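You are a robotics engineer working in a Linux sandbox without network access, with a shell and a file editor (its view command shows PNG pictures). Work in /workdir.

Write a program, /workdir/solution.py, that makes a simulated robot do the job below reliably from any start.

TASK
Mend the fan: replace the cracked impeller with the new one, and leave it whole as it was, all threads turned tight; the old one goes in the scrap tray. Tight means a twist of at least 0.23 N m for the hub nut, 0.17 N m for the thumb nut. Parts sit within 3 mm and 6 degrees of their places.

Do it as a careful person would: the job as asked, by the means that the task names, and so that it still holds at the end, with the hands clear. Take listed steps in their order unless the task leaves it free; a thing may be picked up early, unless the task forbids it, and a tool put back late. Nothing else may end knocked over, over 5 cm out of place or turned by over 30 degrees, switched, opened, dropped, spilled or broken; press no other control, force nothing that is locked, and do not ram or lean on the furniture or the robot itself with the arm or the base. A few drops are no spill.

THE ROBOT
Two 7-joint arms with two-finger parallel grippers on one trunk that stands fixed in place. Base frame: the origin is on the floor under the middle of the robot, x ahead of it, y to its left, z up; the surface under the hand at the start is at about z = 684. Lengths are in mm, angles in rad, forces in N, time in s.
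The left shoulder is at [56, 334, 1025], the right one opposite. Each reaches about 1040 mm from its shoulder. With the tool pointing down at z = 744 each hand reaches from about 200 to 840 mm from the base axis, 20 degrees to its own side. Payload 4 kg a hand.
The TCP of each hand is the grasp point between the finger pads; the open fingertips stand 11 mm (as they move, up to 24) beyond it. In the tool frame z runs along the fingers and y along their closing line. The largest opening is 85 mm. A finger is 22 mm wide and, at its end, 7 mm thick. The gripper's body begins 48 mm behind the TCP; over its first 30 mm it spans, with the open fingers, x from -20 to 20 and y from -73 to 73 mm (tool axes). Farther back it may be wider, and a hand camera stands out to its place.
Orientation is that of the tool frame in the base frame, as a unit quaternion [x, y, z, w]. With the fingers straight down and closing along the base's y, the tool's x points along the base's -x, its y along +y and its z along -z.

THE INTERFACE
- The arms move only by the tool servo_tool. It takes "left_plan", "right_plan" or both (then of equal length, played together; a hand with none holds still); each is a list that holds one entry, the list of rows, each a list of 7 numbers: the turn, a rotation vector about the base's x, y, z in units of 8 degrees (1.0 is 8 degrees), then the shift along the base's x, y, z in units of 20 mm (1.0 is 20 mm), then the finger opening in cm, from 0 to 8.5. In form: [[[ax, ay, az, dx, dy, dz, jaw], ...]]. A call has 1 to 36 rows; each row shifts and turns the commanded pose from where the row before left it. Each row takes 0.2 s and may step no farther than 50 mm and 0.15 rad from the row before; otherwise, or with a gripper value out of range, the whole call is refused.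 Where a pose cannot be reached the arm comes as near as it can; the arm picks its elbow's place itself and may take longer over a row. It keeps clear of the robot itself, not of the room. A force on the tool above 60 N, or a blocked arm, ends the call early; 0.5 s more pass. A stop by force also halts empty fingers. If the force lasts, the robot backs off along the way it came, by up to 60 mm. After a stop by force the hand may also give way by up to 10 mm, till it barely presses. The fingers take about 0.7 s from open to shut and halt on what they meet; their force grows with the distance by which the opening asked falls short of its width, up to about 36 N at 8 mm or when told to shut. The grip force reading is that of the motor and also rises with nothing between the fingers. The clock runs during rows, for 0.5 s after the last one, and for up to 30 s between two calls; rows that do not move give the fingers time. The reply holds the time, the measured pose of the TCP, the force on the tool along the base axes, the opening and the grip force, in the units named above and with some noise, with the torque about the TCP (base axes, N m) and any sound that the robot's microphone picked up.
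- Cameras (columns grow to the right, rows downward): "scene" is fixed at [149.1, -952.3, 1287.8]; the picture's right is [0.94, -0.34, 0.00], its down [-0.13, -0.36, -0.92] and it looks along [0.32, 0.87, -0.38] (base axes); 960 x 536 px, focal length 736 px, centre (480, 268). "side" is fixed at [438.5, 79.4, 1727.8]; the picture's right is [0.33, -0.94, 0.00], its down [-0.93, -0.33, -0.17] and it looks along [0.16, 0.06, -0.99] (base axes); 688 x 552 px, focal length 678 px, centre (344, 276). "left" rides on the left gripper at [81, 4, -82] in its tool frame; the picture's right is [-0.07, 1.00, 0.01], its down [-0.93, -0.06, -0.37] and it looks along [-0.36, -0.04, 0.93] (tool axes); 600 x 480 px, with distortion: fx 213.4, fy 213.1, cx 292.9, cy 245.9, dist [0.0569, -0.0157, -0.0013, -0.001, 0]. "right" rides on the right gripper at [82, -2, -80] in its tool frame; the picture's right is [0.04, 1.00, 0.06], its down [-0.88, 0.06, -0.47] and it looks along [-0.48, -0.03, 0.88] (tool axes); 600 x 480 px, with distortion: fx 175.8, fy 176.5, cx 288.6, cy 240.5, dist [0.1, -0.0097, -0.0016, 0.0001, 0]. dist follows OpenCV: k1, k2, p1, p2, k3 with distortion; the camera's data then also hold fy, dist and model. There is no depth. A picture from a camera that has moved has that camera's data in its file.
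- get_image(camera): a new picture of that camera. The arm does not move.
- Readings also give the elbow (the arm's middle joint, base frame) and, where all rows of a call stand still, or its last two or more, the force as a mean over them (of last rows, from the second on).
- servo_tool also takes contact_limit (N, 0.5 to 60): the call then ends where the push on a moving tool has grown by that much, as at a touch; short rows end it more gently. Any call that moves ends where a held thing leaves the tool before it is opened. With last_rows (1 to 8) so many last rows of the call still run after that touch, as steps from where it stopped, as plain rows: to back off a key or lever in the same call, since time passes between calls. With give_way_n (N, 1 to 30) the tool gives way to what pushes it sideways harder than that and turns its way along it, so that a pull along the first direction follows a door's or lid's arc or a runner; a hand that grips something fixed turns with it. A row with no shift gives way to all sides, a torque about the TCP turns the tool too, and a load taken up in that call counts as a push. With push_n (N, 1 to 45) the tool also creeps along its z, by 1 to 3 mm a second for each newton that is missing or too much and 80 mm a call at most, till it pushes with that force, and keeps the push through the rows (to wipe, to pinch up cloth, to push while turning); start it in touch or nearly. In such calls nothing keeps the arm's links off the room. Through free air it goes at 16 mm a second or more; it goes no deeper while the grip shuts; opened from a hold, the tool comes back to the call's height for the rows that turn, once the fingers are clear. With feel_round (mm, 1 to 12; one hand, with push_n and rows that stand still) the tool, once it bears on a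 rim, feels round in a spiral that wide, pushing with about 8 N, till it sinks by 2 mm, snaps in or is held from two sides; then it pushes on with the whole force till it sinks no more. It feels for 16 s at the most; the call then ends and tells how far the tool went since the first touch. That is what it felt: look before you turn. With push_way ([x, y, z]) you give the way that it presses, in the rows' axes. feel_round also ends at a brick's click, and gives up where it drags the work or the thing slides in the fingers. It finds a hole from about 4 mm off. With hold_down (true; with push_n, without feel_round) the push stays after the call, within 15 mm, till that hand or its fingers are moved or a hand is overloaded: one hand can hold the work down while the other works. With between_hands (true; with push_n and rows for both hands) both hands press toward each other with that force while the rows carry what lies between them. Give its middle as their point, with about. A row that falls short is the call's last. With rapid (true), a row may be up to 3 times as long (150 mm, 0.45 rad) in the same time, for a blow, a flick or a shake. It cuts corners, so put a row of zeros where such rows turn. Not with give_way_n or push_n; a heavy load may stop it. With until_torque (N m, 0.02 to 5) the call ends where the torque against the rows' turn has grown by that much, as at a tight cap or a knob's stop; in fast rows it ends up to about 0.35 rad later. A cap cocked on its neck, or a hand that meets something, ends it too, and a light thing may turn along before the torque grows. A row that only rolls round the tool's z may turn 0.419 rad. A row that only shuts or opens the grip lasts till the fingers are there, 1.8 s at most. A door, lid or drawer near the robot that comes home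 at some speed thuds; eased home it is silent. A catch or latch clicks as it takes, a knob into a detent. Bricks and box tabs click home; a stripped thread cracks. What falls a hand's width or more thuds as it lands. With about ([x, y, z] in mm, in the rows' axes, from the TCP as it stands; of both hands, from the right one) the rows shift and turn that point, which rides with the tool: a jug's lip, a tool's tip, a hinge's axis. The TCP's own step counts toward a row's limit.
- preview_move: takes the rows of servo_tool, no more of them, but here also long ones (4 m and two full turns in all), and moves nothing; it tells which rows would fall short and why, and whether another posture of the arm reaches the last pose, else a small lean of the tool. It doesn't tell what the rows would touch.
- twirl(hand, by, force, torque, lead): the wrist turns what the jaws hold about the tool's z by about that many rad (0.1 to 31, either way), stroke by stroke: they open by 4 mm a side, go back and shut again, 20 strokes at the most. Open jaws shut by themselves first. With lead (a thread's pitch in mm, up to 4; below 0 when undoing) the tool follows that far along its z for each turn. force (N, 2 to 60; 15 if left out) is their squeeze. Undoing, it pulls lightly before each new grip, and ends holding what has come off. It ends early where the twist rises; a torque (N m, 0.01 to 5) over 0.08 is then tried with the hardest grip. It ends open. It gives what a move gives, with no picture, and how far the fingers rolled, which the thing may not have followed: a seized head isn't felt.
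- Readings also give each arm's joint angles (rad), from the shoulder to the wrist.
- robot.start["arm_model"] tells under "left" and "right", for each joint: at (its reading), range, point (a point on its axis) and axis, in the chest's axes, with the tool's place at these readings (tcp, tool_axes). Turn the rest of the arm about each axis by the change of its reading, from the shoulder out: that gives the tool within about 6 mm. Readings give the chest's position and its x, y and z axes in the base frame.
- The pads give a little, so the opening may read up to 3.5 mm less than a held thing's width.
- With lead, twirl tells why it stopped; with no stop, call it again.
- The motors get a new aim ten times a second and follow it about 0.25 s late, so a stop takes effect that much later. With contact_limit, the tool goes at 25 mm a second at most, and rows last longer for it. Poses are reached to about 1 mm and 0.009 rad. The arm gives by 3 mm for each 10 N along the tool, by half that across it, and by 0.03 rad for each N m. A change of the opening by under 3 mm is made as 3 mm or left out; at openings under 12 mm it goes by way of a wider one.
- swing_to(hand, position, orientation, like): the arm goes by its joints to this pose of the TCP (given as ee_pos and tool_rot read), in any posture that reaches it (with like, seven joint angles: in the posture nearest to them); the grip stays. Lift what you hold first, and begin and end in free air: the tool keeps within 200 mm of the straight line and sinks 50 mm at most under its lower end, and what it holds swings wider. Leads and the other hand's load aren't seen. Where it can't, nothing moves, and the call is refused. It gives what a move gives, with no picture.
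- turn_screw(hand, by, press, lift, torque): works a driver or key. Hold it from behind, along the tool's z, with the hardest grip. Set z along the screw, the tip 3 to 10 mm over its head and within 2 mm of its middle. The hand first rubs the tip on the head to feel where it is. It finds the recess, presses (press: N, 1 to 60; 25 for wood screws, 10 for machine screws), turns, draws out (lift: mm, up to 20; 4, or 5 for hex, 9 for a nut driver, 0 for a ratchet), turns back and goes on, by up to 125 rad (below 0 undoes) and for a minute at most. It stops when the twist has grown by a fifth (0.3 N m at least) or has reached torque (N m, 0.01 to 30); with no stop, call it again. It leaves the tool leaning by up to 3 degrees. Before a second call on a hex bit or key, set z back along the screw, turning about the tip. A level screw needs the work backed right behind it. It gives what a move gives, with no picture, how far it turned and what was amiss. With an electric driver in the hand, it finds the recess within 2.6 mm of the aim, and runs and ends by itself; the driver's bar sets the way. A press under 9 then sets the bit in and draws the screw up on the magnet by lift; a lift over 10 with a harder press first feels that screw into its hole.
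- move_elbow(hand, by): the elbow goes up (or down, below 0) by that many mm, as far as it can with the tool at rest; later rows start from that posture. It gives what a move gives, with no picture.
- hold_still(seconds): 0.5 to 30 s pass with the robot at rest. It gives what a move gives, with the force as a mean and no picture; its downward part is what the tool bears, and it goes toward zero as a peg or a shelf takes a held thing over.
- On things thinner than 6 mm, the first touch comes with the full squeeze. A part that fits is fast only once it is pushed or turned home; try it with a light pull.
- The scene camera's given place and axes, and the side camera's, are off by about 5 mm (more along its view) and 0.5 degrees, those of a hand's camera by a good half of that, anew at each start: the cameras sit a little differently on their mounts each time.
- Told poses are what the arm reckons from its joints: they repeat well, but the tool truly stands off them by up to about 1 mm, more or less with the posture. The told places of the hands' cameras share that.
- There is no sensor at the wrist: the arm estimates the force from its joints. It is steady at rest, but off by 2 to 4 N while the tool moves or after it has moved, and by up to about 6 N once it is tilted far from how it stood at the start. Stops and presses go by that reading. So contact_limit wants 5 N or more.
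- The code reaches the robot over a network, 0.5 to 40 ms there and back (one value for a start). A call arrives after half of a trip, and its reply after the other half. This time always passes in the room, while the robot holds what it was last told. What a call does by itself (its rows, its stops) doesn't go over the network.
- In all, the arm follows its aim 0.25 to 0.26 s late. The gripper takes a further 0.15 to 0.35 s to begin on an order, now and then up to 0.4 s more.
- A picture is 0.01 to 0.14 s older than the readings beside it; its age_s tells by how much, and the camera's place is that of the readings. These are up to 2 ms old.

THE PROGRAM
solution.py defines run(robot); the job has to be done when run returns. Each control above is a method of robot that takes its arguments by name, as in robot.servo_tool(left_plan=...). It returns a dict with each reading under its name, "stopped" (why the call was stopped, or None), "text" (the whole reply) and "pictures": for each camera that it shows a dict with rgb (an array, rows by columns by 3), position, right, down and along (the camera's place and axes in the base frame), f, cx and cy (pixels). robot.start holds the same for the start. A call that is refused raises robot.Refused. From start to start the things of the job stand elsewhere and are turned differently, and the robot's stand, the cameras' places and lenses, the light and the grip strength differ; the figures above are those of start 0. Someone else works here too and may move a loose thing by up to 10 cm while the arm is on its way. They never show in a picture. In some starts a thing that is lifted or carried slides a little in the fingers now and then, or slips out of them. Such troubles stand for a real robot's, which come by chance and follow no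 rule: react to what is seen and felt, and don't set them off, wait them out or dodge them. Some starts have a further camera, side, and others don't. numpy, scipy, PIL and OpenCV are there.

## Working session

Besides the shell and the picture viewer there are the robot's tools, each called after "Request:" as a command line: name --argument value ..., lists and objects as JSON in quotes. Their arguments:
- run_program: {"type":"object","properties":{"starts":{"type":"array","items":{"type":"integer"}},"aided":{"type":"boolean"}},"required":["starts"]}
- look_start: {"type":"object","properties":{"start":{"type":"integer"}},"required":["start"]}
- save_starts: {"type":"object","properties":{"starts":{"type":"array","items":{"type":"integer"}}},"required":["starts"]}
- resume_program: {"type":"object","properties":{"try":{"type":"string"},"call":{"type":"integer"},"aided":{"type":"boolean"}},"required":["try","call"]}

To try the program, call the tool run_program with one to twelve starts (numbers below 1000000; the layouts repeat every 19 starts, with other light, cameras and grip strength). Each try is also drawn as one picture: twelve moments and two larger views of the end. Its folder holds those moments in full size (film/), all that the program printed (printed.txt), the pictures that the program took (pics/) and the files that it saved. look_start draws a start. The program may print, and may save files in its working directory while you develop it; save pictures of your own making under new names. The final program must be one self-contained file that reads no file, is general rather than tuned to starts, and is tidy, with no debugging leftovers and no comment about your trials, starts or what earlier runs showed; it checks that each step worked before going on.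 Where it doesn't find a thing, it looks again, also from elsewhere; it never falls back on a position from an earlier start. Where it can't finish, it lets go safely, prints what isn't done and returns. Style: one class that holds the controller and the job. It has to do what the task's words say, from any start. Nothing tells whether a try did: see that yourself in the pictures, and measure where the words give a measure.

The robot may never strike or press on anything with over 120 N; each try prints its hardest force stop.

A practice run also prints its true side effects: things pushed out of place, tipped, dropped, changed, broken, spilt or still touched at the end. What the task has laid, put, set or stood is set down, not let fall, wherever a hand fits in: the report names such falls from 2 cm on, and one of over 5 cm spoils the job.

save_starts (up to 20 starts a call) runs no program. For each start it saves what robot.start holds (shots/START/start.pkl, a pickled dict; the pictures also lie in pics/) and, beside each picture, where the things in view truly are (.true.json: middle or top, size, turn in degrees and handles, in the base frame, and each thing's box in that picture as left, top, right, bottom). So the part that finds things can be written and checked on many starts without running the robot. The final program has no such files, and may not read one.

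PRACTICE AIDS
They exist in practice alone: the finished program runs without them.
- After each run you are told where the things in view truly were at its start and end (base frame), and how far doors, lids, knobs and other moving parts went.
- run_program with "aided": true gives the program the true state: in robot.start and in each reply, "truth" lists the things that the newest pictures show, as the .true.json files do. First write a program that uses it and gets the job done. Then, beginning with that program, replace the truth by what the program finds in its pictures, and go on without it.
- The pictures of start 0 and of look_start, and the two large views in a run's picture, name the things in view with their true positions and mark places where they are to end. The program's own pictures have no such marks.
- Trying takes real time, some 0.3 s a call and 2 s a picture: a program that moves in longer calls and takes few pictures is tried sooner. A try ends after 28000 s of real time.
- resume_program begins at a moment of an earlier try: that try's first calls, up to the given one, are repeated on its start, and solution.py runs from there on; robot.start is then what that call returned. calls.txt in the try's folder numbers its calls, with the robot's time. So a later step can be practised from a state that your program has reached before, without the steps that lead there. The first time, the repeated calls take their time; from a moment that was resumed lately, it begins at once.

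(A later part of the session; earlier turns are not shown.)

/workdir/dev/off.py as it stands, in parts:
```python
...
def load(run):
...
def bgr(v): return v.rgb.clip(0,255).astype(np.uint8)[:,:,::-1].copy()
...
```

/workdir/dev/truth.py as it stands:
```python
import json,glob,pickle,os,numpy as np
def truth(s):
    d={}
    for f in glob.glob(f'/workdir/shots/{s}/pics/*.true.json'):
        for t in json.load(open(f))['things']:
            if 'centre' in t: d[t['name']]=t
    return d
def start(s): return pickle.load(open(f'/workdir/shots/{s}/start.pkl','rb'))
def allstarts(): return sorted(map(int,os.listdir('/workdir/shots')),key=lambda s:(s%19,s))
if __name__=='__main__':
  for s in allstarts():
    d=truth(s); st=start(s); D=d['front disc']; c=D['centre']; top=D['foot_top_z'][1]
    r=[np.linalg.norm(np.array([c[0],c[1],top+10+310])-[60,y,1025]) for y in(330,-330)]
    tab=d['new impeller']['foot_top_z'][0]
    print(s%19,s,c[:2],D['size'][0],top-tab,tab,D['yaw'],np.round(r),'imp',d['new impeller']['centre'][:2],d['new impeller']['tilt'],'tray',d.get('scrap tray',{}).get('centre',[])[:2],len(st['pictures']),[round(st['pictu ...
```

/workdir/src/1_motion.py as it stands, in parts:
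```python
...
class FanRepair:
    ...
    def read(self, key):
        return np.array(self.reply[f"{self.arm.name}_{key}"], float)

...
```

```bash
cd /workdir && cat src/4_job.py
```

```text
    # ---- handling ----

    def grip_height(self, part, foot):
        """The height of the TCP that holds a part whose foot is at this height."""
        return foot + part.grip[1] * self.tall + fingertip(part.grip[0] * self.wide)

    def is_gripped(self, part):
        return abs(self.read("width") - part.grip[0] * self.wide) < 3.0

    def straddle(self, part, yaw):
        """Brings the open fingers down on both sides of a part's boss."""
        pos = at_height(part.pos, self.grip_height(part, part.pos[2]))
        hover = pos + up((part.height - part.grip[1]) * self.tall + 5)
        self.arm.jaw = part.grip[0] * self.wide + 11
        self.travel(hover, yaw)
        self.settle(hover, yaw, 0.5)
        require(not self.touch(pos[2]), f"the fingers landed on top of the {part.name}")

    def take_hold(self, part):
        """Shuts the fingers on a part and notes how it sits between them."""
        self.set_jaw(0.0)
        require(self.is_gripped(part), f"the fingers missed the {part.name}")
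        tcp, yaw = self.read("ee_pos"), self.tool_yaw()
        part.offset = np.array([(part.pos - tcp) @ heading(yaw), 0.0, part.pos[2] - tcp[2]])
        part.turn = part.yaw - yaw
        self.held = part

    def lever(self, yaw):
        """The way from the TCP to the foot of the held part, at this yaw of the tool."""
        return Rotation.from_euler("z", yaw).apply(self.held.offset)

    def foot(self):
        return self.read("ee_pos") + self.lever(self.tool_yaw())

    def lift(self):
        """Draws the held part straight up, off the table or clear of its pins."""
        part = self.held
        top = self.table + (part.perch * self.tall + 5 if part.where == "fan" else 12)
        self.move(self.arm.aim + up(max(top - self.foot()[2], 0)), step=3.0)
        require(self.is_gripped(part) and self.foot()[2] > top - 3,
                f"the {part.name} did not come up")
        part.where = "hand"

    def grasp(self, part):
        self.straddle(part, self.clear_yaw(part.pos))
        self.take_hold(part)

    def pick(self, part):
        if part.where == "table":
            self.locate(part)
        self.grasp(part)
        self.lift()

    def let_go(self, where):
        """Opens the fingers from the held part, which stands by now, and rises clear of it."""
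        part = self.held
        part.pos, part.yaw, part.where = self.foot(), self.tool_yaw() + part.turn, where
        self.held = None
        self.arm.jaw = part.grip[0] * self.wide + 11
        self.move(at_height(self.arm.aim, self.read("ee_pos")[2]), rest=3)
        self.move(self.arm.aim + up(20), step=10.0)

    def set_down(self, spot, where="table"):
        """Stands the held part on a spot, by touch."""
        part, yaw = self.held, self.clear_yaw(spot)
        self.travel(spot + up(14) - self.lever(yaw), yaw)
        touched = self.touch(self.arm.aim[2] - 21)
        require(touched and self.foot()[2] < spot[2] + 8, f"the {part.name} found no footing")
        self.let_go(where)
        part.pos[2] = spot[2]

    def fetch(self, part, arm):
        """Gets a part into an arm's grip; if need be the other arm first sets it within reach."""
        if part.where == "table" and self.leeway(arm, part.pos) >= 0:
            self.use(arm)
            self.pick(part)
            if self.arm is not arm:
                self.set_down(self.free_spot(part, self.arms))
        else:
            self.use(self.worker if part.where == "fan" else self.arm_for(part.pos))
            spot = None if self.arm is arm else self.checked_spot(part, self.arms)
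            self.pick(part)
            if self.arm is not arm:
                self.set_down(spot)
        if not self.held:
            self.use(arm)
            self.pick(part)
        require(self.arm is arm, f"the {part.name} is out of the {arm.name} arm's reach")

    def insert(self, yaw, rest):
        """Lowers the held part onto its pins till its foot is at the height of rest."""
        part = self.held
        hover = at_height(part.home, self.table + part.perch * self.tall + 5) - self.lever(yaw)
        self.travel(self.above(hover, hover[2] + 10), yaw)
        if not self.touch(hover[2]):
            self.settle(hover, yaw)
        floor = rest - part.offset[2] - 6
        slop = min(3.0, (self.table + part.perch * self.tall - rest) / 2)
        self.touch(floor)
        if self.foot()[2] > rest + slop:
            self.play([(up(0), up(0))] * 3, push_n=8, feel_round=4)
            self.adopt_pose()
            self.touch(floor)
        require(self.is_gripped(part) and self.foot()[2] < rest + slop,
                f"the {part.name} did not go onto its seat")

    # ---- threads ----

    def stroke_axis(self, nut, wound):
        """Where the TCP holds a nut that is wound this far off its seat."""
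        rise = min(wound / (2 * np.pi) * PITCH, (nut.thread - nut.seat) * self.tall)
        return at_height(nut.home, self.grip_height(nut, nut.home[2] + max(rise, 0.0)))

    def wind_back(self, nut, wound, twist):
        """Opens the fingers from a nut on its thread and turns the wrist for the next stroke."""
        axis = self.stroke_axis(nut, wound)
        self.held = None
        self.arm.jaw = nut.grip[0] * self.wide + 8
        self.move(axis, rest=1)
        self.settle(axis, self.easy_yaw(axis) + twist, 0.9)
        nut.pos = nut.home + axis - self.stroke_axis(nut, 0.0)

    def stroke(self, turn, lead, **options):
        """Turns the held nut while pulling or pushing it lightly; tells how far it rose."""
        start = self.read("ee_pos")[2]
        self.move(at_height(self.arm.aim, start + lead), self.arm.yaw + turn, **options)
        return self.read("ee_pos")[2] - start

    def unscrew(self, nut):
        """Turns a nut, stroke by stroke, till it follows a light pull."""
        self.straddle(nut, self.easy_yaw(nut.home) - HALF_STROKE)
        for _ in range(16):
            self.take_hold(nut)
            rise = self.stroke(2 * HALF_STROKE, 4.0 if nut.strokes else 1.0)
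            nut.strokes += 1
            if rise > 2.6:
                return
            self.wind_back(nut, nut.strokes * 2 * HALF_STROKE, -HALF_STROKE)
        raise RuntimeError(f"the {nut.name} does not come off")

    def start_thread(self, nut):
        """Sets a nut on its pin and turns it till it withstands a light pull."""
        self.fetch(nut, self.worker)
        yaw = self.easy_yaw(nut.home) + HALF_STROKE
        self.insert(yaw, self.table + nut.thread * self.tall)
        for _ in range(3):
            self.stroke(-2 * HALF_STROKE, -3.0, until_torque=0.4)
            if self.stroke(0.0, 4.0, rest=1) < 2.0:
                nut.where = "fan"
                nut.strokes -= 1
                return
            self.move(yaw=yaw)
            self.touch(self.arm.aim[2] - 10)
        raise RuntimeError(f"the thread of the {nut.name} does not take")

    def screw_on(self, nut):
        """Runs a nut down with a light grip, tightens it and feels whether it is on its seat."""
        if nut.where != "fan":
            self.start_thread(nut)
        else:
            self.straddle(nut, self.easy_yaw(nut.home))
        while nut.strokes > 0:
            self.wind_back(nut, (nut.strokes - 0.5) * 2 * HALF_STROKE, HALF_STROKE)
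            self.set_jaw(nut.grip[0] * self.wide - 2.5)
            self.stroke(-2 * HALF_STROKE, -PITCH, until_torque=0.3)
            nut.strokes -= 1
        self.wind_back(nut, np.pi, 0.0)
        for _ in range(10):
            self.reply = self.robot.twirl(hand=self.arm.name, by=6.0, force=20, torque=nut.torque,
                                          lead=PITCH)
            self.adopt_pose()
            tight = "rose to the torque" in (self.reply["stopped"] or "")
            self.wind_back(nut, 0.0 if tight else np.pi, 0.0)
            if tight:
                break
        require(tight, f"the {nut.name} does not get tight")
        top = nut.home + up(nut.height * self.tall)
        if self.feel_height(top, 9) > top[2] + 2:
            self.unscrew(nut)
            self.lift()
            raise RuntimeError(f"the {nut.name} jammed short of its seat")

    # ---- the job ----

    def pull_loose(self, disc):
        """Pulls the disc out of its catches; a stretched arm has to lean its hand to do so."""
        yaw = self.easy_yaw(disc.pos)
        width = disc.grip[0] * self.wide
        for pitch, elbow in ((0.0, 0), (PULLING_PITCH, 0), (PULLING_PITCH, -130)):
            tip = disc.pos + up(disc.grip[1] * self.tall + 5 * np.sin(pitch))
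            pos = tip - pointing_down(yaw, pitch) @ [-10 * np.sin(pitch), 0.0, fingertip(width)]
            self.arm.jaw = width + 11
            self.travel(pos + up(24), yaw)
            self.pitch_to(pitch)
            self.shift_elbow(elbow)
            self.settle(pos + up(22), yaw, 0.5)
            require(not self.touch(pos[2]), "the fingers landed on top of the knob")
            self.take_hold(disc)
            self.move(self.arm.aim + up(18), step=2.0, contact_limit=50)
            loose = self.foot()[2] > disc.pos[2] + 10 and self.is_gripped(disc)
            if loose and not pitch:
                return
            if loose:
                self.touch(pos[2] - 2, 5)
            self.let_go("fan")
            self.shift_elbow(-elbow)
            self.pitch_to(0.0)
            disc.pos = self.fan + up(disc.seat * self.tall)
            if loose:
                return self.grasp(disc)
        raise RuntimeError("the front disc does not come loose")

    def take_off(self, part):
        """Takes a part off the fan and stands it on the table."""
        if part.where == "fan":
            self.use(self.worker)
            spot = self.checked_spot(part, [self.worker])
            if part is self.disc:
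                self.pull_loose(part)
            elif part is self.guard:
                self.grasp(part)
            else:
                self.unscrew(part)
            self.lift()
            self.set_down(spot)

    def scrap(self, part):
        """Stands a part in the middle of the scrap tray."""
        self.fetch(part, self.arm_for(self.tray.pos))
        self.locate(self.tray)
        require(self.leeway(self.arm, self.tray.pos) > -8, "the tray is out of reach")
        self.set_down(self.tray.pos + up(self.tray.floor * self.tall), "tray")

    def put_on(self, part):
        """Sets a part on its seat in the fan, turned as the fan is."""
        self.fetch(part, self.worker)
        easy = self.easy_yaw(part.home)
        period = 2 * np.pi / (part.marks[0] if part is self.new else 1)
        self.insert(easy + wrap(self.fan_yaw - part.turn - easy, period),
                    part.home[2] + (4 if part is self.disc else 0))
        self.let_go("fan")

    def press_home(self, disc):
        """Presses on the disc's knob till it is as low as it was found."""
        knob = disc.home + up(disc.height * self.tall)
        self.feel_height(knob, 12)
        for force in (28, 46):
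            self.touch(knob[2] + fingertip(0.0) - 20, force)
            self.move(self.above(self.arm.aim, knob[2] + fingertip(0.0) + 12), step=10.0)
            if self.feel_height(knob, 12) < knob[2] + 0.8:
                return
        raise RuntimeError("the front disc does not go home")

    def recover(self):
        """Leaves the hand empty and clear after a step that went wrong."""
        part = self.held
        self.move(self.read("ee_pos"))
        if part and part.where == "hand" and self.is_gripped(part):
            self.move(self.above(self.arm.aim, self.arm.aim[2] + 10), step=3.0)
            self.set_down(self.free_spot(part, [self.arm]))
            return
        if part and part.where == "hand":
            part.pos, part.where = at_height(self.foot(), self.table), "table"
        self.held = None
        self.set_jaw(min(float(self.read("width")) + 8, 85.0))
        self.move(self.above(self.arm.aim, self.arm.aim[2] + 25), step=10.0)
        self.pitch_to(0.0)

    def run(self):
        steps = [("find the fan and its parts", self.take_stock, ()),
                 ("take the front disc off", self.take_off, (self.disc,)),
                 ("find the thumb nuts", self.measure_studs, ())]
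        steps += [(f"take the {part.name} off", self.take_off, (part,))
                  for part in (*self.thumb_nuts, self.guard, self.hub_nut)]
        steps += [("put the cracked impeller in the tray", self.scrap, (self.old,))]
        steps += [(f"fit the {part.name}",
                   self.screw_on if hasattr(part, "thread") else self.put_on, (part,))
                  for part in (self.new, self.hub_nut, self.guard, *self.thumb_nuts, self.disc)]
        steps += [("press the front disc home", self.press_home, (self.disc,)),
                  ("draw the hands back", self.withdraw, ())]
        self.work_through(steps)

    def work_through(self, steps):
        failures = 0
        while steps:
            try:
                if failures:
                    self.recover()
                if failures < 4:
                    steps[0][1](*steps[0][2])
                    steps, failures = steps[1:], 0
                    continue
            except (RuntimeError, self.robot.Refused) as trouble:
                print(f"Trouble when trying to {steps[0][0]}: {trouble}")
                failures += 1
                if failures < 6:
                    continue
            print("Not done:", "; ".join(name for name, _, _ in steps))
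            return
        print("The fan is mended.")


def run(robot):
    FanRepair(robot).run()
```

```bash
cd /workdir && cat build.py dev/tail.py dev/x_all.py dev/x_pull.py dev/x_stock.py dev/lg.py dev/off.py dev/ed.py; ls runs | tail -40
```

```text
import sys,glob
src=''.join(open(f).read() for f in sorted(glob.glob('/workdir/src/*.py')))
if len(sys.argv)>1:
    src+=open('/workdir/dev/tail.py').read()+'\n'+open(sys.argv[1]).read()
if len(sys.argv)>2:
    import base64,zlib
    src+='\n_STATE=%r\n_N0=%d\n'%(base64.b64encode(zlib.compress(open(sys.argv[2],'rb').read())),int(sys.argv[2].split('_')[-1][:-4]))
open('/workdir/solution.py','w').write(src)
compile(src,'solution.py','exec')


# ======== development only ========
import pickle as _pk, re as _re, time as _time, traceback as _tb, base64 as _b64, zlib as _zl
np.set_printoptions(suppress=True, precision=1, linewidth=220)
_LOG = open("log.txt", "w")
def _log(*a):
    print(*a, file=_LOG, flush=True)
class _Robot:
    def __init__(s, r, n0=0):
        s.r = r; s.start = r.start; s.Refused = r.Refused; s.n = n0; s.job = None; s.truth = []
    def __getattr__(s, name):
        def call(**k):
            try:
                o = getattr(s.r, name)(**k)
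            finally:
                s.n += 1
            J = s.job; h = J.arm.name
            if name == "get_image":
                s.truth = [t for t in o.get("truth") or [] if "centre" in t]
                return o
            extra = [l for l in o["text"].split("\n") if not l.startswith(("left_", "right_", "chest", "time_s", "left joints allow", "right joints allow", "stops so far"))]
            extra = _re.sub(r"stopped in row \d+ \(\w+ hand\): the force on the tool changed[^|]*", "TOUCH", "|".join(extra))
            R = Rotation.from_quat(o[h + "_tool_rot"]).as_matrix()
            opt = {a: b for a, b in k.items() if not a.endswith("_plan") and a not in ("hand", "like", "orientation")}
            _log("      #%d %.0fs" % (s.n, o["time_s"]), h[0], name[:5], np.array(o[h + "_ee_pos"]), "yaw %.1f" % np.degrees(np.arctan2(-R[0, 1], R[1, 1])), "F", np.array(o[h + "_ft_force"]), "Mz", o[h + "_moment"][2], "w", o[h + "_width"], o[h + "_gripper_force"], "j7", o[h + "_joint angles"][6], opt or "", extra)
            return o
        return call
def _short(v):
    if isinstance(v, Record): return getattr(v, "name", "view")
    if isinstance(v, (list, tuple)): return "[" + ",".join(_short(x) for x in v) + "]"
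    if isinstance(v, (float, np.floating)): return "%.3f" % v
    return str(v)
def _wrap(name):
    f = getattr(FanRepair, name)
    def g(s, *a, **k):
        _log(">", name, _short(a), k or "", "#%d" % s.robot.n)
        if name in _SAVE:
            _pk.dump({x: y for x, y in s.__dict__.items() if x not in ("robot", "reply", "places")}, open("state_%03d.pkl" % s.robot.n, "wb"))
        try:
            r = f(s, *a, **k)
        except Exception as e:
            _log("!!", name, repr(e)); raise
        if r is not None: _log("<", name, _short(r))
        for p in a:
            if isinstance(p, Record) and hasattr(p, "where") and name in _CMP and p.pos is not None:
                ts = [t for t in s.robot.truth if p.name in t["name"]]
                if ts:
                    t = min(ts, key=lambda t: apart(t["centre"], p.pos))
                    _log("  CMP", p.name, p.pos, "err", p.pos - [*t["centre"][:2], t["foot_top_z"][0]], "yaw %.1f" % np.degrees(p.yaw), t["yaw"], "tilt", t["tilt"])
        return r
    setattr(FanRepair, name, g)
_SAVE = ("take_off", "put_on", "screw_on", "scrap", "measure_studs", "press_home")
_CMP = ("pinpoint",)
for _n in "find_fan feel_height take_stock free_spot locate take_off put_on pull_loose pinpoint pick set_down insert unscrew start_thread screw_on measure_studs recover scrap press_home checked_spot in_hand".split():
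    if hasattr(FanRepair, _n): _wrap(_n)
_VIEWS = open("views.pkl", "wb")
_look = FanRepair.look
def _look2(s):
    v = _look(s)
    d = dict(hand=v.arm.name, png=cv2.imencode(".png", np.ascontiguousarray(v.lens["rgb"]))[1].tobytes(), lens={a: b for a, b in v.lens.items() if a != "rgb"}, jaw=v.jaw, tcp=v.tcp, tool=v.tool, trim=v.arm.trim.copy(), truth=s.robot.truth, table=s.table, wide=s.wide, tall=s.tall, held=s.held and s.held.name)
    _pk.dump((s.robot.n, d), _VIEWS); _VIEWS.flush()
    _log("      #%d PIC" % s.robot.n)
    return v
FanRepair.look = _look2
_vote = FanRepair.vote
def _vote2(s, views, colour, rings, centre, half, cell):
    r = _vote(s, views, colour, rings, centre, half, cell)
    if cell != 5.0: _log("  vote", colour, r[0], "%.2f" % r[1])
    return r
FanRepair.vote = _vote2
def _dev(robot, body, n0=0, state=None):
    r = _Robot(robot, n0); J = FanRepair(r); r.job = J
    if state:
        J.__dict__.update(_pk.loads(_zl.decompress(_b64.b64decode(state))))
        J.places = grid([520.0, 0.0, J.table], 600, CELL)[50:-50]
    try:
        body(J)
    except Exception:
        _log(_tb.format_exc()); print(_tb.format_exc()[-600:])
    _log("END table", J.table, "wide", J.wide, "tall", J.tall, "fan", J.fan, "trim", [a.trim.round(2).tolist() for a in J.arms])
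def run(robot):
    _dev(robot, lambda J: J.run())
def run(robot):
    def body(J):
        J.arm=J.arms[1]; J.arm.jaw=0.0; J.arm.lean=np.zeros(3)
        def show(t): print(t,J.read('ee_pos'),J.read('ft_force'),J.reply['right_moment'],'pop' in J.reply['text']); return 'pop' in J.reply['text']
        J.move(J.arm.aim+up(12),rest=1); show('up')
        y=J.arm.yaw
        for nm,ax in (('about radial',heading(y)),('about tang',heading(y+np.pi/2)),('z',up(1))):
            for a in (.08,-.16,.08):
                J.play([(ax*a/3,up(0))]*3)
                if show(nm+str(a)): return
        for nm,ax in (('radial',heading(y)),('tang',heading(y+np.pi/2))):
            for a in (6,-12,6):
                J.play([(up(0),ax*a/3)]*3)
                if show(nm+str(a)): return
    _dev(robot, body, 44)
def run(robot):
    _dev(robot, lambda J: J.take_stock())
import sys,re
run=sys.argv[1]; R=[tuple(map(int,a.split('-'))) for a in sys.argv[2:]]; n=0
for l in open(f'/workdir/runs/{run}/log.txt'):
    m=re.match(r'\s+#(\d+)',l)
    if m: n=int(m.group(1))
    if any(a<=n<=b for a,b in R) and not l.startswith(('> free_spot','< free_spot','< pinpoint','> locate')):
        l=re.sub(r' +',' ',l.strip()).replace('servo ','').replace("'contact_limit'",'cl').replace('[ ','[').replace(' ]',']').replace('; the commanded pose is now the measured one','')
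        print(l[:260])
"""offline access to recorded views"""
import sys,glob,pickle,time,os; sys.path.insert(0,'/workdir/dev'); sys.path.insert(0,'/workdir')
from truth import truth,start
from mont import mont
exec(''.join(open(f).read() for f in sorted(glob.glob('/workdir/src/*.py'))))
np.set_printoptions(suppress=True,precision=2,linewidth=200)
def load(run):
    J=FanRepair(Record(start=start(0))); f=open(f'/workdir/runs/{run}/views.pkl','rb'); D={}
    while True:
        try: o=pickle.load(f)
        except Exception: break
        if isinstance(o,dict):
            fs=[x for x in sorted(glob.glob(f'/workdir/runs/{run}/pics/*.png')) if '/000_' not in x]
            for (n,d),x in zip(o.items(),fs): d['rgb']=cv2.imread(x)[:,:,::-1]; D[n]=d
        else:
            o[1]['rgb']=cv2.imdecode(np.frombuffer(o[1]['png'],np.uint8),1); D[o[0]]=o[1]
    V={}
    for n,d in D.items():
        h=d['hand']; J.arm=[a for a in J.arms if a.name==h][0]
        J.reply={h+'_width':d['jaw'],h+'_ee_pos':d['tcp'],h+'_tool_rot':Rotation.from_matrix(d['tool']).as_quat()}
        V[n]=J.new_view(dict(d['lens'],rgb=d['rgb'])); V[n].d=d; V[n].n=n; J.arm.trim=d['trim']
    J.table,J.wide,J.tall=d['table'],d['wide'],d['tall']
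    return J,V
def bgr(v): return v.rgb.clip(0,255).astype(np.uint8)[:,:,::-1].copy()
def dots(im,px,col=(0,0,255),k=1):
    for p in px.reshape(-1,2): cv2.circle(im,tuple(np.round(((p+.5)*k-.5)*16).astype(int).tolist()),16,col,-1,cv2.LINE_AA,4)
    return im
def ortho(J,v,c,half,cell):
    u=J.pixels(v,grid(c,half,cell)).astype(np.float32)
    return cv2.remap(bgr(v),u[...,0],u[...,1],cv2.INTER_CUBIC)
def sub(p,a,b):
    import glob
    p=glob.glob('/workdir/src/%s*.py'%p)[0] if len(str(p))==1 else p
    t=open(p).read(); assert t.count(a)==1,(t.count(a),a); open(p,'w').write(t.replace(a,b))
002_start2
003_start2
004_start2
005_start2
006_start2
008_start2
009_start10
009_start5
009_start8
010_start10
010_start8
011_start37
011_start42
012_start37
012_start42
013_start42
014_start1004
014_start14
014_start19
014_start26
014_start32
014_start42
014_start47
014_start6
015_start32
```

```bash
cd /workdir; python3 dev/lg.py 012_start37 480-530
```

```text
#480 967s r [376.1 -86.2 787.6] yaw -142.6 F [-2.9 0.3 -0.5] Mz 0.12 w 85.1 0.1 j7 -0.047
#481 967s r [376.3 -86.2 786.] yaw -142.6 F [-1.8 -0.5 -0.3] Mz 0.14 w 85.1 0.0 j7 -0.051
#482 968s r [376.4 -86.1 786.] yaw -142.6 F [-1.8 -0.7 -0.4] Mz 0.15 w 85.1 0.0 j7 -0.051
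#483 PIC
#484 969s r [376.4 -86.2 787.4] yaw -142.6 F [-2. -0.6 -0.2] Mz 0.08 w 85.1 0.0 j7 -0.049
#485 971s r [165.6 55.2 787.8] yaw -105.9 F [0.4 -0.8 0.9] Mz -0.12 w 85.1 0.0 j7 -0.185
#486 972s r [165.8 54.5 786.6] yaw -106.0 F [-1.1 0.5 -0.1] Mz 0.03 w 85.1 0.1 j7 -0.185
#487 973s r [165.9 54.5 786.7] yaw -106.0 F [-1.1 0.3 0.] Mz 0.03 w 85.1 0.0 j7 -0.185
#488 PIC
CMP front disc [295.9 14.7 657.1] err [-0.1 -0.3 0.1] yaw -68.1 -67.0 tilt 0
#489 974s r [295.9 14.4 767.7] yaw -124.5 F [-1.3 0.6 -0.8] Mz -0.01 w 38.7 0.2 j7 -0.113
#490 975s r [295.8 14.6 758.] yaw -124.2 F [-0.9 0.1 0.8] Mz 0.12 w 38.7 0.1 j7 -0.12
#491 976s r [295.9 14.7 758.3] yaw -124.3 F [-0.8 0.1 0.8] Mz 0.12 w 38.7 0.0 j7 -0.12
#492 978s r [296.5 14.5 740.2] yaw -124.3 F [-0.9 0.1 0.7] Mz 0.21 w 38.7 0.1 j7 -0.124 {cl: 6.0}
#493 980s r [296.5 14.5 740.2] yaw -124.3 F [-0.8 -0.4 0.1] Mz 0.1 w 27.2 96.0 j7 -0.124
#494 981s r [296.5 14.6 751.9] yaw -124.3 F [-0.6 -0.7 -1.3] Mz -0.16 w 27.2 95.9 j7 -0.122
> insert [3.608,706.112] #494
#495 982s r [296.5 14.3 847.1] yaw -124.3 F [-1. -0.9 -1.8] Mz 0.0 w 27.2 95.8 j7 -0.093
#496 984s r [460.3 -131.1 846.8] yaw -153.1 F [-0.7 -0.3 -0.7] Mz 0.05 w 27.2 95.7 j7 0.026
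#497 985s r [460.3 -130.5 810.] yaw -153.1 F [-1.5 -0.7 0.2] Mz 0.22 w 27.2 95.2 j7 0.03
#498 987s r [460. -130.3 799.9] yaw -153.1 F [-1.4 0. -0.4] Mz 0.26 w 27.2 95.8 j7 0.03 {cl: 6.0}
#499 988s r [460. -130.3 799.8] yaw -153.1 F [-1.3 0. -0.4] Mz 0.24 w 27.2 95.5 j7 0.03
#500 988s r [459.1 -131. 800.4] yaw -153.1 F [-1.4 0.3 -0.6] Mz 0.12 w 27.2 95.7 j7 0.03
#501 989s r [459.3 -130.9 800.1] yaw -153.7 F [-1.3 0.1 -0.5] Mz 0.09 w 27.2 95.7 j7 0.023
#502 990s r [460.1 -130.3 799.5] yaw -153.1 F [-1.4 0.7 -0.6] Mz 0.06 w 27.2 95.5 j7 0.03
#503 992s r [459.4 -130.7 786.2] yaw -153.3 F [-1.9 1. 1.3] Mz 0.06 w 27.2 95.9 j7 0.026 {cl: 6.0} TOUCH
#504 994s r [459.4 -130.7 786.2] yaw -153.3 F [-1.4 1.2 1.2] Mz 0.15 w 39.2 0.1 j7 0.026
#505 995s r [459.5 -130.4 806.6] yaw -153.3 F [-2.1 0.7 -0.9] Mz -0.21 w 39.2 0.1 j7 0.023
> press_home [front disc] #505
> feel_height [[459.3 -130.8 775.3],12] #505
#506 996s r [460. -129.9 813.1] yaw -153.3 F [-1.3 -0.2 -0.2] Mz -0.33 w 39.2 0.2 j7 0.023
#507 997s r [459.9 -129.9 813.] yaw -153.3 F [-1.3 -0.2 -0.1] Mz -0.33 w 39.7 0.1 j7 0.023
#508 997s r [459.9 -130.4 810.9] yaw -153.3 F [-1.1 0.4 0.2] Mz -0.07 w 39.2 0.0 j7 0.023
#509 999s r [459.8 -130.4 810.9] yaw -153.3 F [-1. 0.3 0.2] Mz -0.06 w 0.0 68.4 j7 0.023
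#510 1001s r [459.8 -130.4 800.2] yaw -153.3 F [-0.8 -0.3 1.1] Mz 0.18 w 0.0 85.5 j7 0.023 {cl: 6.0} TOUCH
#511 1002s r [459.2 -130.6 812.] yaw -153.3 F [-1.2 -0.6 0.5] Mz -0.15 w 0.0 67.7 j7 0.021
< feel_height 776.237
#512 1005s r [459.2 -130.2 799.1] yaw -153.3 F [-1.9 0.4 3.6] Mz 0.03 w 0.0 85.6 j7 0.021 {cl: 28} heard: snap|TOUCH
#513 1006s r [460.1 -130. 811.1] yaw -153.3 F [-0.7 0.7 0.4] Mz -0.16 w 0.0 67.9 j7 0.019
> feel_height [[459.3 -130.8 775.3],12] #513
#514 1007s r [459.8 -130.5 813.6] yaw -153.3 F [-0.8 -0.2 -0.3] Mz -0.14 w 0.0 67.7 j7 0.021
#515 1008s r [459.6 -130.6 813.5] yaw -153.3 F [-0.7 0. -0.4] Mz -0.14 w 0.0 67.5 j7 0.021
#516 1008s r [459.7 -130.5 811.2] yaw -153.3 F [-1. -0.6 -0.3] Mz 0.02 w 0.0 67.9 j7 0.021
#517 1009s r [459.8 -130.5 811.3] yaw -153.3 F [-1.2 -0.5 -0.2] Mz 0.02 w 0.0 67.5 j7 0.021
#518 1011s r [459.3 -130.9 799.] yaw -153.3 F [-1.5 1.1 1.4] Mz 0.08 w 0.0 85.2 j7 0.021 {cl: 6.0} TOUCH
#519 1012s r [459.9 -130.4 811.2] yaw -153.3 F [-1. 1.1 0.2] Mz -0.07 w 0.0 68.4 j7 0.019
< feel_height 775.037
#520 1013s r [459.8 -130.2 813.5] yaw -153.3 F [-1.3 1. 0.2] Mz -0.14 w 0.0 67.7 j7 0.019
#521 1016s r [341.4 -469.3 957.8] yaw 153.7 F [-0.8 -0.7 0.3] Mz 0.03 w 0.0 68.5 j7 0.073
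END table 657.1370621035954 wide 1.0147381700627098 tall 0.9448441247002393 fan [459.3 -130.8 657.1] trim [[0.0, 0.0, 0.0, 0.0, 0.0, 0.0], [-0.06, -0.16, 0.89, 0.07, -0.29, -0.05]]
```

```bash
cd /workdir && python3 dev/lg.py 014_start32 25-90 | cut -c1-220; cat /tmp/tq.py | head -70
```

```text
#25 51s r [601.2 -1.8 774.2] yaw -149.1 F [0. -1.6 -0.6] Mz 0.11 w 85.0 0.1 j7 -0.278
#26 52s r [601.7 -1.3 774.7] yaw -149.1 F [-0.4 -2.1 -0.7] Mz 0.19 w 0.0 42.3 j7 -0.278
#27 55s r [601.1 -1.8 758.9] yaw -149.1 F [-1.6 -1.1 1.2] Mz 0.19 w 0.0 42.1 j7 -0.281 {cl: 6.0} TOUCH
#28 56s r [601.2 -1.6 770.9] yaw -149.1 F [-0.9 0.1 0.4] Mz 0.05 w 0.0 42.2 j7 -0.278
< feel_height 734.937
> feel_height [[424. 64. 610.5],30] #28
#29 57s r [601.3 -1.4 773.2] yaw -149.1 F [-0.9 -0.7 0.] Mz 0.05 w 0.0 43.1 j7 -0.276
#30 58s r [424.6 64.7 773.7] yaw -133.1 F [-0.4 -0.6 0.1] Mz 0.09 w 0.0 42.2 j7 -0.431
#31 60s r [424.4 65.4 664.6] yaw -133.1 F [-0.3 -1.3 0.4] Mz 0.01 w 0.0 42.7 j7 -0.478
#32 60s r [424.1 64.8 664.] yaw -133.1 F [-0.7 -1.3 0.4] Mz 0.04 w 0.0 42.1 j7 -0.48
#33 64s r [424.6 64.7 643.4] yaw -133.1 F [-0.3 -0.8 1.1] Mz 0.05 w 0.0 42.9 j7 -0.485 {cl: 6.0} TOUCH
#34 64s r [424. 64.6 655.4] yaw -133.1 F [-0.1 -0.8 -0.5] Mz 0.01 w 0.0 42.9 j7 -0.482
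< feel_height 619.437
vote blue [522.6 -356.5 619.4] 0.76
> take_off [front disc] #34
> checked_spot [front disc,[right]] #34
#35 66s r [424. 64.8 657.3] yaw -133.1 F [-0.5 -0.7 -0.1] Mz 0.04 w 0.0 42.2 j7 -0.48
#36 68s r [362.3 -19.2 790.2] yaw -133.6 F [-1.2 -0.1 -1.1] Mz 0.07 w 0.0 43.3 j7 -0.478
#37 70s r [362.8 -19.1 789.5] yaw -133.7 F [-1.5 -0.5 -0.7] Mz 0.07 w 85.0 0.0 j7 -0.476
#38 PIC
< checked_spot [388. 16. 619.4]
> pull_loose [front disc] #38
#39 72s r [601.4 -1.4 772.3] yaw -148.9 F [-0.5 -1.2 0.2] Mz 0.02 w 37.8 0.0 j7 -0.257
#40 72s r [600.8 -1.5 768.8] yaw -148.9 F [0.1 -0.7 0.] Mz 0.07 w 37.8 0.0 j7 -0.258
#41 73s r [601. -1.3 769.3] yaw -148.9 F [0.1 -0.8 0.] Mz 0.07 w 37.8 0.2 j7 -0.258
#42 74s r [601.2 -1.5 768.2] yaw -148.9 F [-0.3 -0.8 0.1] Mz 0.08 w 37.8 0.1 j7 -0.26
#43 77s r [601.4 -2.3 744.1] yaw -148.9 F [-0.7 -0.7 -0.6] Mz 0.05 w 37.8 0.0 j7 -0.262 {cl: 6.0}
#44 78s r [601.3 -1.7 745.6] yaw -148.9 F [-1.3 0.5 -0.5] Mz 0.04 w 26.9 52.5 j7 -0.262
#45 79s r [601.3 -1.7 745.6] yaw -148.9 F [-0.9 0.1 -0.7] Mz 0.03 w 26.9 52.6 j7 -0.262
#46 80s r [601.3 -1.7 745.6] yaw -148.9 F [-0.2 0.4 -3.] Mz 0.05 w 26.9 52.4 j7 -0.262
#47 80s r [601.3 -1.7 745.6] yaw -148.9 F [0.4 0.5 -5.7] Mz 0.02 w 26.9 53.2 j7 -0.262
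#48 81s r [601.3 -1.7 745.6] yaw -148.9 F [0.7 0.6 -8.4] Mz 0.03 w 26.9 52.8 j7 -0.262
#49 82s r [601.3 -1.7 745.7] yaw -148.9 F [0.9 0.7 -11.4] Mz 0.04 w 26.9 52.6 j7 -0.262
#50 82s r [601.3 -1.7 745.7] yaw -148.9 F [1.3 0.9 -13.5] Mz 0.02 w 26.9 53.0 j7 -0.262
#51 83s r [601.3 -1.7 745.7] yaw -148.9 F [1.8 1.2 -15.1] Mz 0.01 w 26.9 52.9 j7 -0.262
#52 84s r [601.3 -1.7 745.7] yaw -148.9 F [2.4 1.6 -16.5] Mz 0.04 w 26.9 53.0 j7 -0.262
#53 85s r [601.3 -1.7 745.7] yaw -148.9 F [3.3 1.6 -18.1] Mz 0.05 w 26.9 52.5 j7 -0.269
#54 85s r [601.3 -1.7 745.7] yaw -148.9 F [4. 2.2 -19.5] Mz 0.02 w 26.9 53.1 j7 -0.269
#55 86s r [601.3 -1.7 745.7] yaw -148.9 F [4.7 2.5 -19.9] Mz 0.03 w 26.9 52.9 j7 -0.269
#56 87s r [601.3 -1.7 745.7] yaw -148.9 F [5.4 3. -20.3] Mz 0.04 w 26.9 52.6 j7 -0.269
#57 87s r [601.3 -1.7 745.7] yaw -148.9 F [6.3 3.4 -20.7] Mz 0.02 w 26.9 52.9 j7 -0.269
#58 88s r [601.3 -1.7 745.7] yaw -148.9 F [6.7 3.7 -21.4] Mz 0.03 w 26.9 52.7 j7 -0.269
#59 89s r [601.3 -1.7 745.7] yaw -148.9 F [7.6 4. -21.7] Mz 0.04 w 26.9 53.1 j7 -0.267
#60 90s r [601.3 -1.7 745.7] yaw -148.9 F [8.4 4.5 -22.1] Mz 0.04 w 26.9 52.1 j7 -0.267
#61 90s r [601.3 -1.7 745.7] yaw -148.9 F [9.8 5.3 -23.] Mz 0.03 w 26.9 52.2 j7 -0.267 {cl: 50}
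#62 92s r [601.4 -1.6 746.1] yaw -148.9 F [-0.3 -0.2 0.3] Mz -0.02 w 38.6 0.1 j7 -0.264
#63 92s r [601.6 -1.5 765.7] yaw -148.9 F [0.5 -2.2 -0.5] Mz 0.0 w 38.6 0.1 j7 -0.257
#64 93s r [601.3 -1.7 765.1] yaw -148.9 F [0.5 -2.3 -0.6] Mz -0.02 w 38.6 0.0 j7 -0.257
#65 94s r [601.4 -1.8 772.8] yaw -148.9 F [-0.4 -0.7 -0.6] Mz -0.03 w 38.6 0.1 j7 -0.255
#66 95s r [593. -7.4 773.] yaw -148.9 F [-0.4 -0.3 0.4] Mz 0.05 w 38.6 0.1 j7 -0.267
#67 96s r [592.5 -7.2 770.9] yaw -148.9 F [-0.1 -0.5 -0.2] Mz 0.05 w 38.6 0.1 j7 -0.267
#68 98s r [592.4 -7. 771.1] yaw -148.7 F [0.1 -0.6 -1.1] Mz -0.02 w 38.6 0.1 j7 -0.747
#69 99s r [593.1 -7. 769.9] yaw -148.7 F [0.3 -0.8 -1.] Mz 0.03 w 38.6 0.0 j7 -0.745
#70 102s r [593.2 -7. 747.1] yaw -148.8 F [0.6 -1. -1.4] Mz -0.02 w 38.6 0.0 j7 -0.726 {cl: 6.0}
#71 103s r [592.9 -6.8 747.2] yaw -148.7 F [0. -0.1 -0.9] Mz -0.01 w 26.9 53.0 j7 -0.726
#72 104s r [592.9 -6.8 747.2] yaw -148.7 F [0.4 -0.2 -1.2] Mz 0.01 w 26.9 53.0 j7 -0.726
#73 105s r [592.9 -6.8 747.2] yaw -148.7 F [0.8 0. -3.5] Mz -0.02 w 26.9 53.2 j7 -0.726
#74 105s r [592.9 -6.8 747.3] yaw -148.7 F [0.8 0. -6.3] Mz -0.02 w 26.9 52.6 j7 -0.726
#75 106s r [592.9 -6.7 747.3] yaw -148.6 F [0.4 0. -9.6] Mz -0.01 w 26.9 53.1 j7 -0.726
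#76 107s r [593. -6.7 747.3] yaw -148.6 F [0. -0.1 -12.3] Mz -0.01 w 26.9 52.3 j7 -0.726
#77 108s r [593. -6.7 747.3] yaw -148.6 F [-0.1 0. -13.9] Mz -0.01 w 26.9 52.8 j7 -0.726
#78 108s r [593. -6.7 747.3] yaw -148.6 F [0.2 0.5 -15.6] Mz -0.03 w 26.9 52.8 j7 -0.728
#79 109s r [593. -6.7 747.3] yaw -148.7 F [0.6 1. -17.2] Mz -0.01 w 26.9 53.0 j7 -0.728
#80 110s r [593. -6.7 747.3] yaw -148.7 F [0.9 1.3 -19.] Mz -0.02 w 26.9 52.7 j7 -0.728
#81 110s r [593. -6.7 747.3] yaw -148.6 F [1.4 1.8 -20.5] Mz -0.04 w 26.9 53.2 j7 -0.728
#82 111s r [593. -6.7 747.3] yaw -148.6 F [2. 2.1 -22.1] Mz -0.02 w 26.9 52.7 j7 -0.728
#83 112s r [593. -6.7 747.3] yaw -148.7 F [2.7 2.4 -23.5] Mz 0.0 w 26.9 52.6 j7 -0.73
#84 112s r [593. -6.7 747.4] yaw -148.7 F [3.4 2.7 -25.3] Mz 0.0 w 26.9 53.1 j7 -0.73
#85 113s r [593. -6.7 747.4] yaw -148.7 F [4.1 3.1 -26.8] Mz 0.01 w 26.9 52.5 j7 -0.73
#86 114s r [593.1 -6.7 747.4] yaw -148.7 F [4.7 3.3 -28.2] Mz -0.01 w 26.9 52.3 j7 -0.73
#87 115s r [593.1 -6.7 747.4] yaw -148.7 F [5.4 3.9 -28.6] Mz -0.01 w 26.9 52.7 j7 -0.73
#88 115s r [593.1 -6.7 747.4] yaw -148.7 F [6.5 4.8 -29.4] Mz -0.02 w 26.9 52.8 j7 -0.731 {cl: 50}
#89 117s r [593.4 -6.7 747.1] yaw -148.6 F [1.8 -0.4 -1.9] Mz 0.05 w 37.8 0.0 j7 -0.717
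#90 118s r [592.8 -6.8 766.8] yaw -148.8 F [0.4 -0.9 -2.1] Mz 0.02 w 37.8 0.0 j7 -0.723
import numpy as np
from scipy.spatial.transform import Rotation as R
def cap(r,z,pitch,sw,az=0):
    P=np.array([r,0,z-1025.])/1e3; tz=np.array([np.sin(pitch)*np.cos(az),np.sin(pitch)*np.sin(az),-np.cos(pitch)]); W=P-.325*tz
    d=np.linalg.norm(W); u=W/d; c=(.421**2+d*d-.314**2)/(2*.421*d)
    if abs(c)>1: return None
    n=np.array([0,0,1.])-u*u[2]; n/=np.linalg.norm(n); n=R.from_rotvec(u*sw).apply(n)
    E=.421*(u*c+n*np.sqrt(1-c*c)); f=(W-E)/.314; e=E/.421
    M=[(1.16,e*.1,2),(1.16,e*.328,3),(.93,E+f*.075,4),(.678,E+f*.272,5),(.678,W+tz*.045,6),(.5,W+tz*.135,7),(1.0,W+tz*.22,7)]
    un=lambda v:v/(np.linalg.norm(v)+1e-9)
    J={2:(0*E,un(np.cross([0,0,1],e)),36.3),3:(0*E,e,36.3),4:(E,un(np.cross(e,f)),36.3),5:(W,f,8.5),6:(W,un(np.cross(f,tz)),8.5)}
    out={}
    for j,(o,a,L) in J.items():
        g=sum(np.cross(p-o,[0,0,-9.81*m])@a for m,p,k in M if k>=j); t=np.cross(P-o,[0,0,-1])@a
        out[j]=round(min(99,(L-g*np.sign(t))/(abs(t)+1e-9)))
    return min(out.values()),out,round(E[2]*1e3)
for r,z in((665,945),(633,728),(634,808)):
    print(r,z)
    for p in(0,.65,.8,.95):
        for sw in (0,.6,.9,1.2,1.5):
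            if p or not sw: print('  ',p,sw,cap(r,z,p,sw),[ (cap(r,z,p,sw,a) or [0])[0] for a in(-.6,-.3,.3,.6)])
```

```bash
cd /workdir && cat mont.py; cat > /tmp/a.py <<'E'
exec(open('/workdir/dev/off.py').read())
J,V=load('014_start47')
print(list(V))
ims=[bgr(v) for v in list(V.values())[:10]]
for v in list(V.values())[:10]: print(v.n,v.arm.name,v.tcp,v.dark)
while len(ims)%4: ims.append(ims[0]*0)
cv2.imwrite('/workdir/v/a.png',cv2.resize(np.vstack([np.hstack(ims[i:i+4]) for i in range(0,len(ims),4)]),None,fx=.7,fy=.7,interpolation=cv2.INTER_AREA))
print([(t['name'],t['centre']) for t in truth(47)] if isinstance(truth(47),list) else truth(47))
E
python3 /tmp/a.py | cut -c1-1500
```

```text
import sys,cv2,numpy as np
def mont(files,out,cols=3,scale=1.0,crop=None,labels=None):
    ims=[]
    for i,f in enumerate(files):
        im=cv2.imread(f) if isinstance(f,str) else f.copy()
        if crop: im=im[crop[1]:crop[3],crop[0]:crop[2]]
        im=cv2.resize(im,None,fx=scale,fy=scale,interpolation=cv2.INTER_CUBIC if scale>1 else cv2.INTER_AREA)
        cv2.putText(im,str(labels[i]) if labels else (f[-40:] if isinstance(f,str) else str(i)),(3,14),0,0.45,(0,255,255),1)
        ims.append(im)
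    h=max(i.shape[0] for i in ims);w=max(i.shape[1] for i in ims)
    rows=(len(ims)+cols-1)//cols
    M=np.zeros((rows*h,cols*w,3),np.uint8)
    for k,i in enumerate(ims):
        M[k//cols*h:k//cols*h+i.shape[0],k%cols*w:k%cols*w+i.shape[1]]=i
    cv2.imwrite(out,M)
if __name__=='__main__':
    mont(sys.argv[4:],sys.argv[1],int(sys.argv[2]),float(sys.argv[3]))
[2, 5, 7, 10, 13, 16, 19, 22, 25, 28]
2 left [ 444.9  115.4 1118. ] 64.0
5 left [ 430.1  270.1 1118. ] 58.0
7 right [ 409.7 -357.1 1111. ] 70.0
10 right [ 430.2 -270.  1118.6] 67.0
13 left [ 519.9  209.9 1118.7] 51.0
16 right [ 520.1 -209.6 1118.1] 69.0
19 left [ 350.2  210.4 1118. ] 52.0
22 right [ 350.2 -210.6 1117.7] 65.0
25 left [ 439.6  369.4 1118.4] 60.0
28 right [ 439.6 -370.4 1118.1] 67.0
{'new impeller': {'name': 'new impeller', 'centre': [565.0, -402.0, 799.0], 'size': [93.0, 90.0, 28.0], 'yaw': 141.0, 'tilt': 0, 'foot_top_z': [784.0, 813.0], 'box': [24, 214, 82, 256]}, 'finger guard': {'name': 'finger guard', 'centre': [671.0, -136.0, 881.0], 'size': [167.0, 108.0, 44.0], 'yaw': -95.0, 'tilt': 0, 'foot_top_z': [859.0, 903.0], 'box': [156, 273, 190, 284]}, 'thumb nut': {'name': 'thumb nut', 'centre': [665.0, -207.0, 871.0], 'size': [23.0, 23.0, 16.0], 'yaw': -95.0, 'tilt': 0, 'foot_top_z': [863.0, 880.0]}, 'front disc': {'name': 'front disc', 'centre': [671.0, -136.0, 888.0], 'size': [163.0, 163.0, 93.0], 'yaw': -95.0, 'tilt': 0, 'foot_top_z': [841.0, 935.0], 'box': [114, 266, 204, 333]}, 'cracked impeller': {'name': 'cracked impeller', 'centre': [672.0, -136.0, 848.0], 'size': [93.0, 90.0, 28.0], 'yaw': -95.0, 'tilt': 0, 'foot_top_z': [834.0, 862.0], 'box': [162, 276, 189, 287]}, 'scrap tray': {'name': 'scrap tray', 'centre': [671.0, 78.0, 801.0], 'size': [139.0, 124.0, 33.0], 'yaw': -117.0, 'tilt': 0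, 'foot_top_z': [784.0, 817.0], 'box': [239, 248, 308, 308]}}
```

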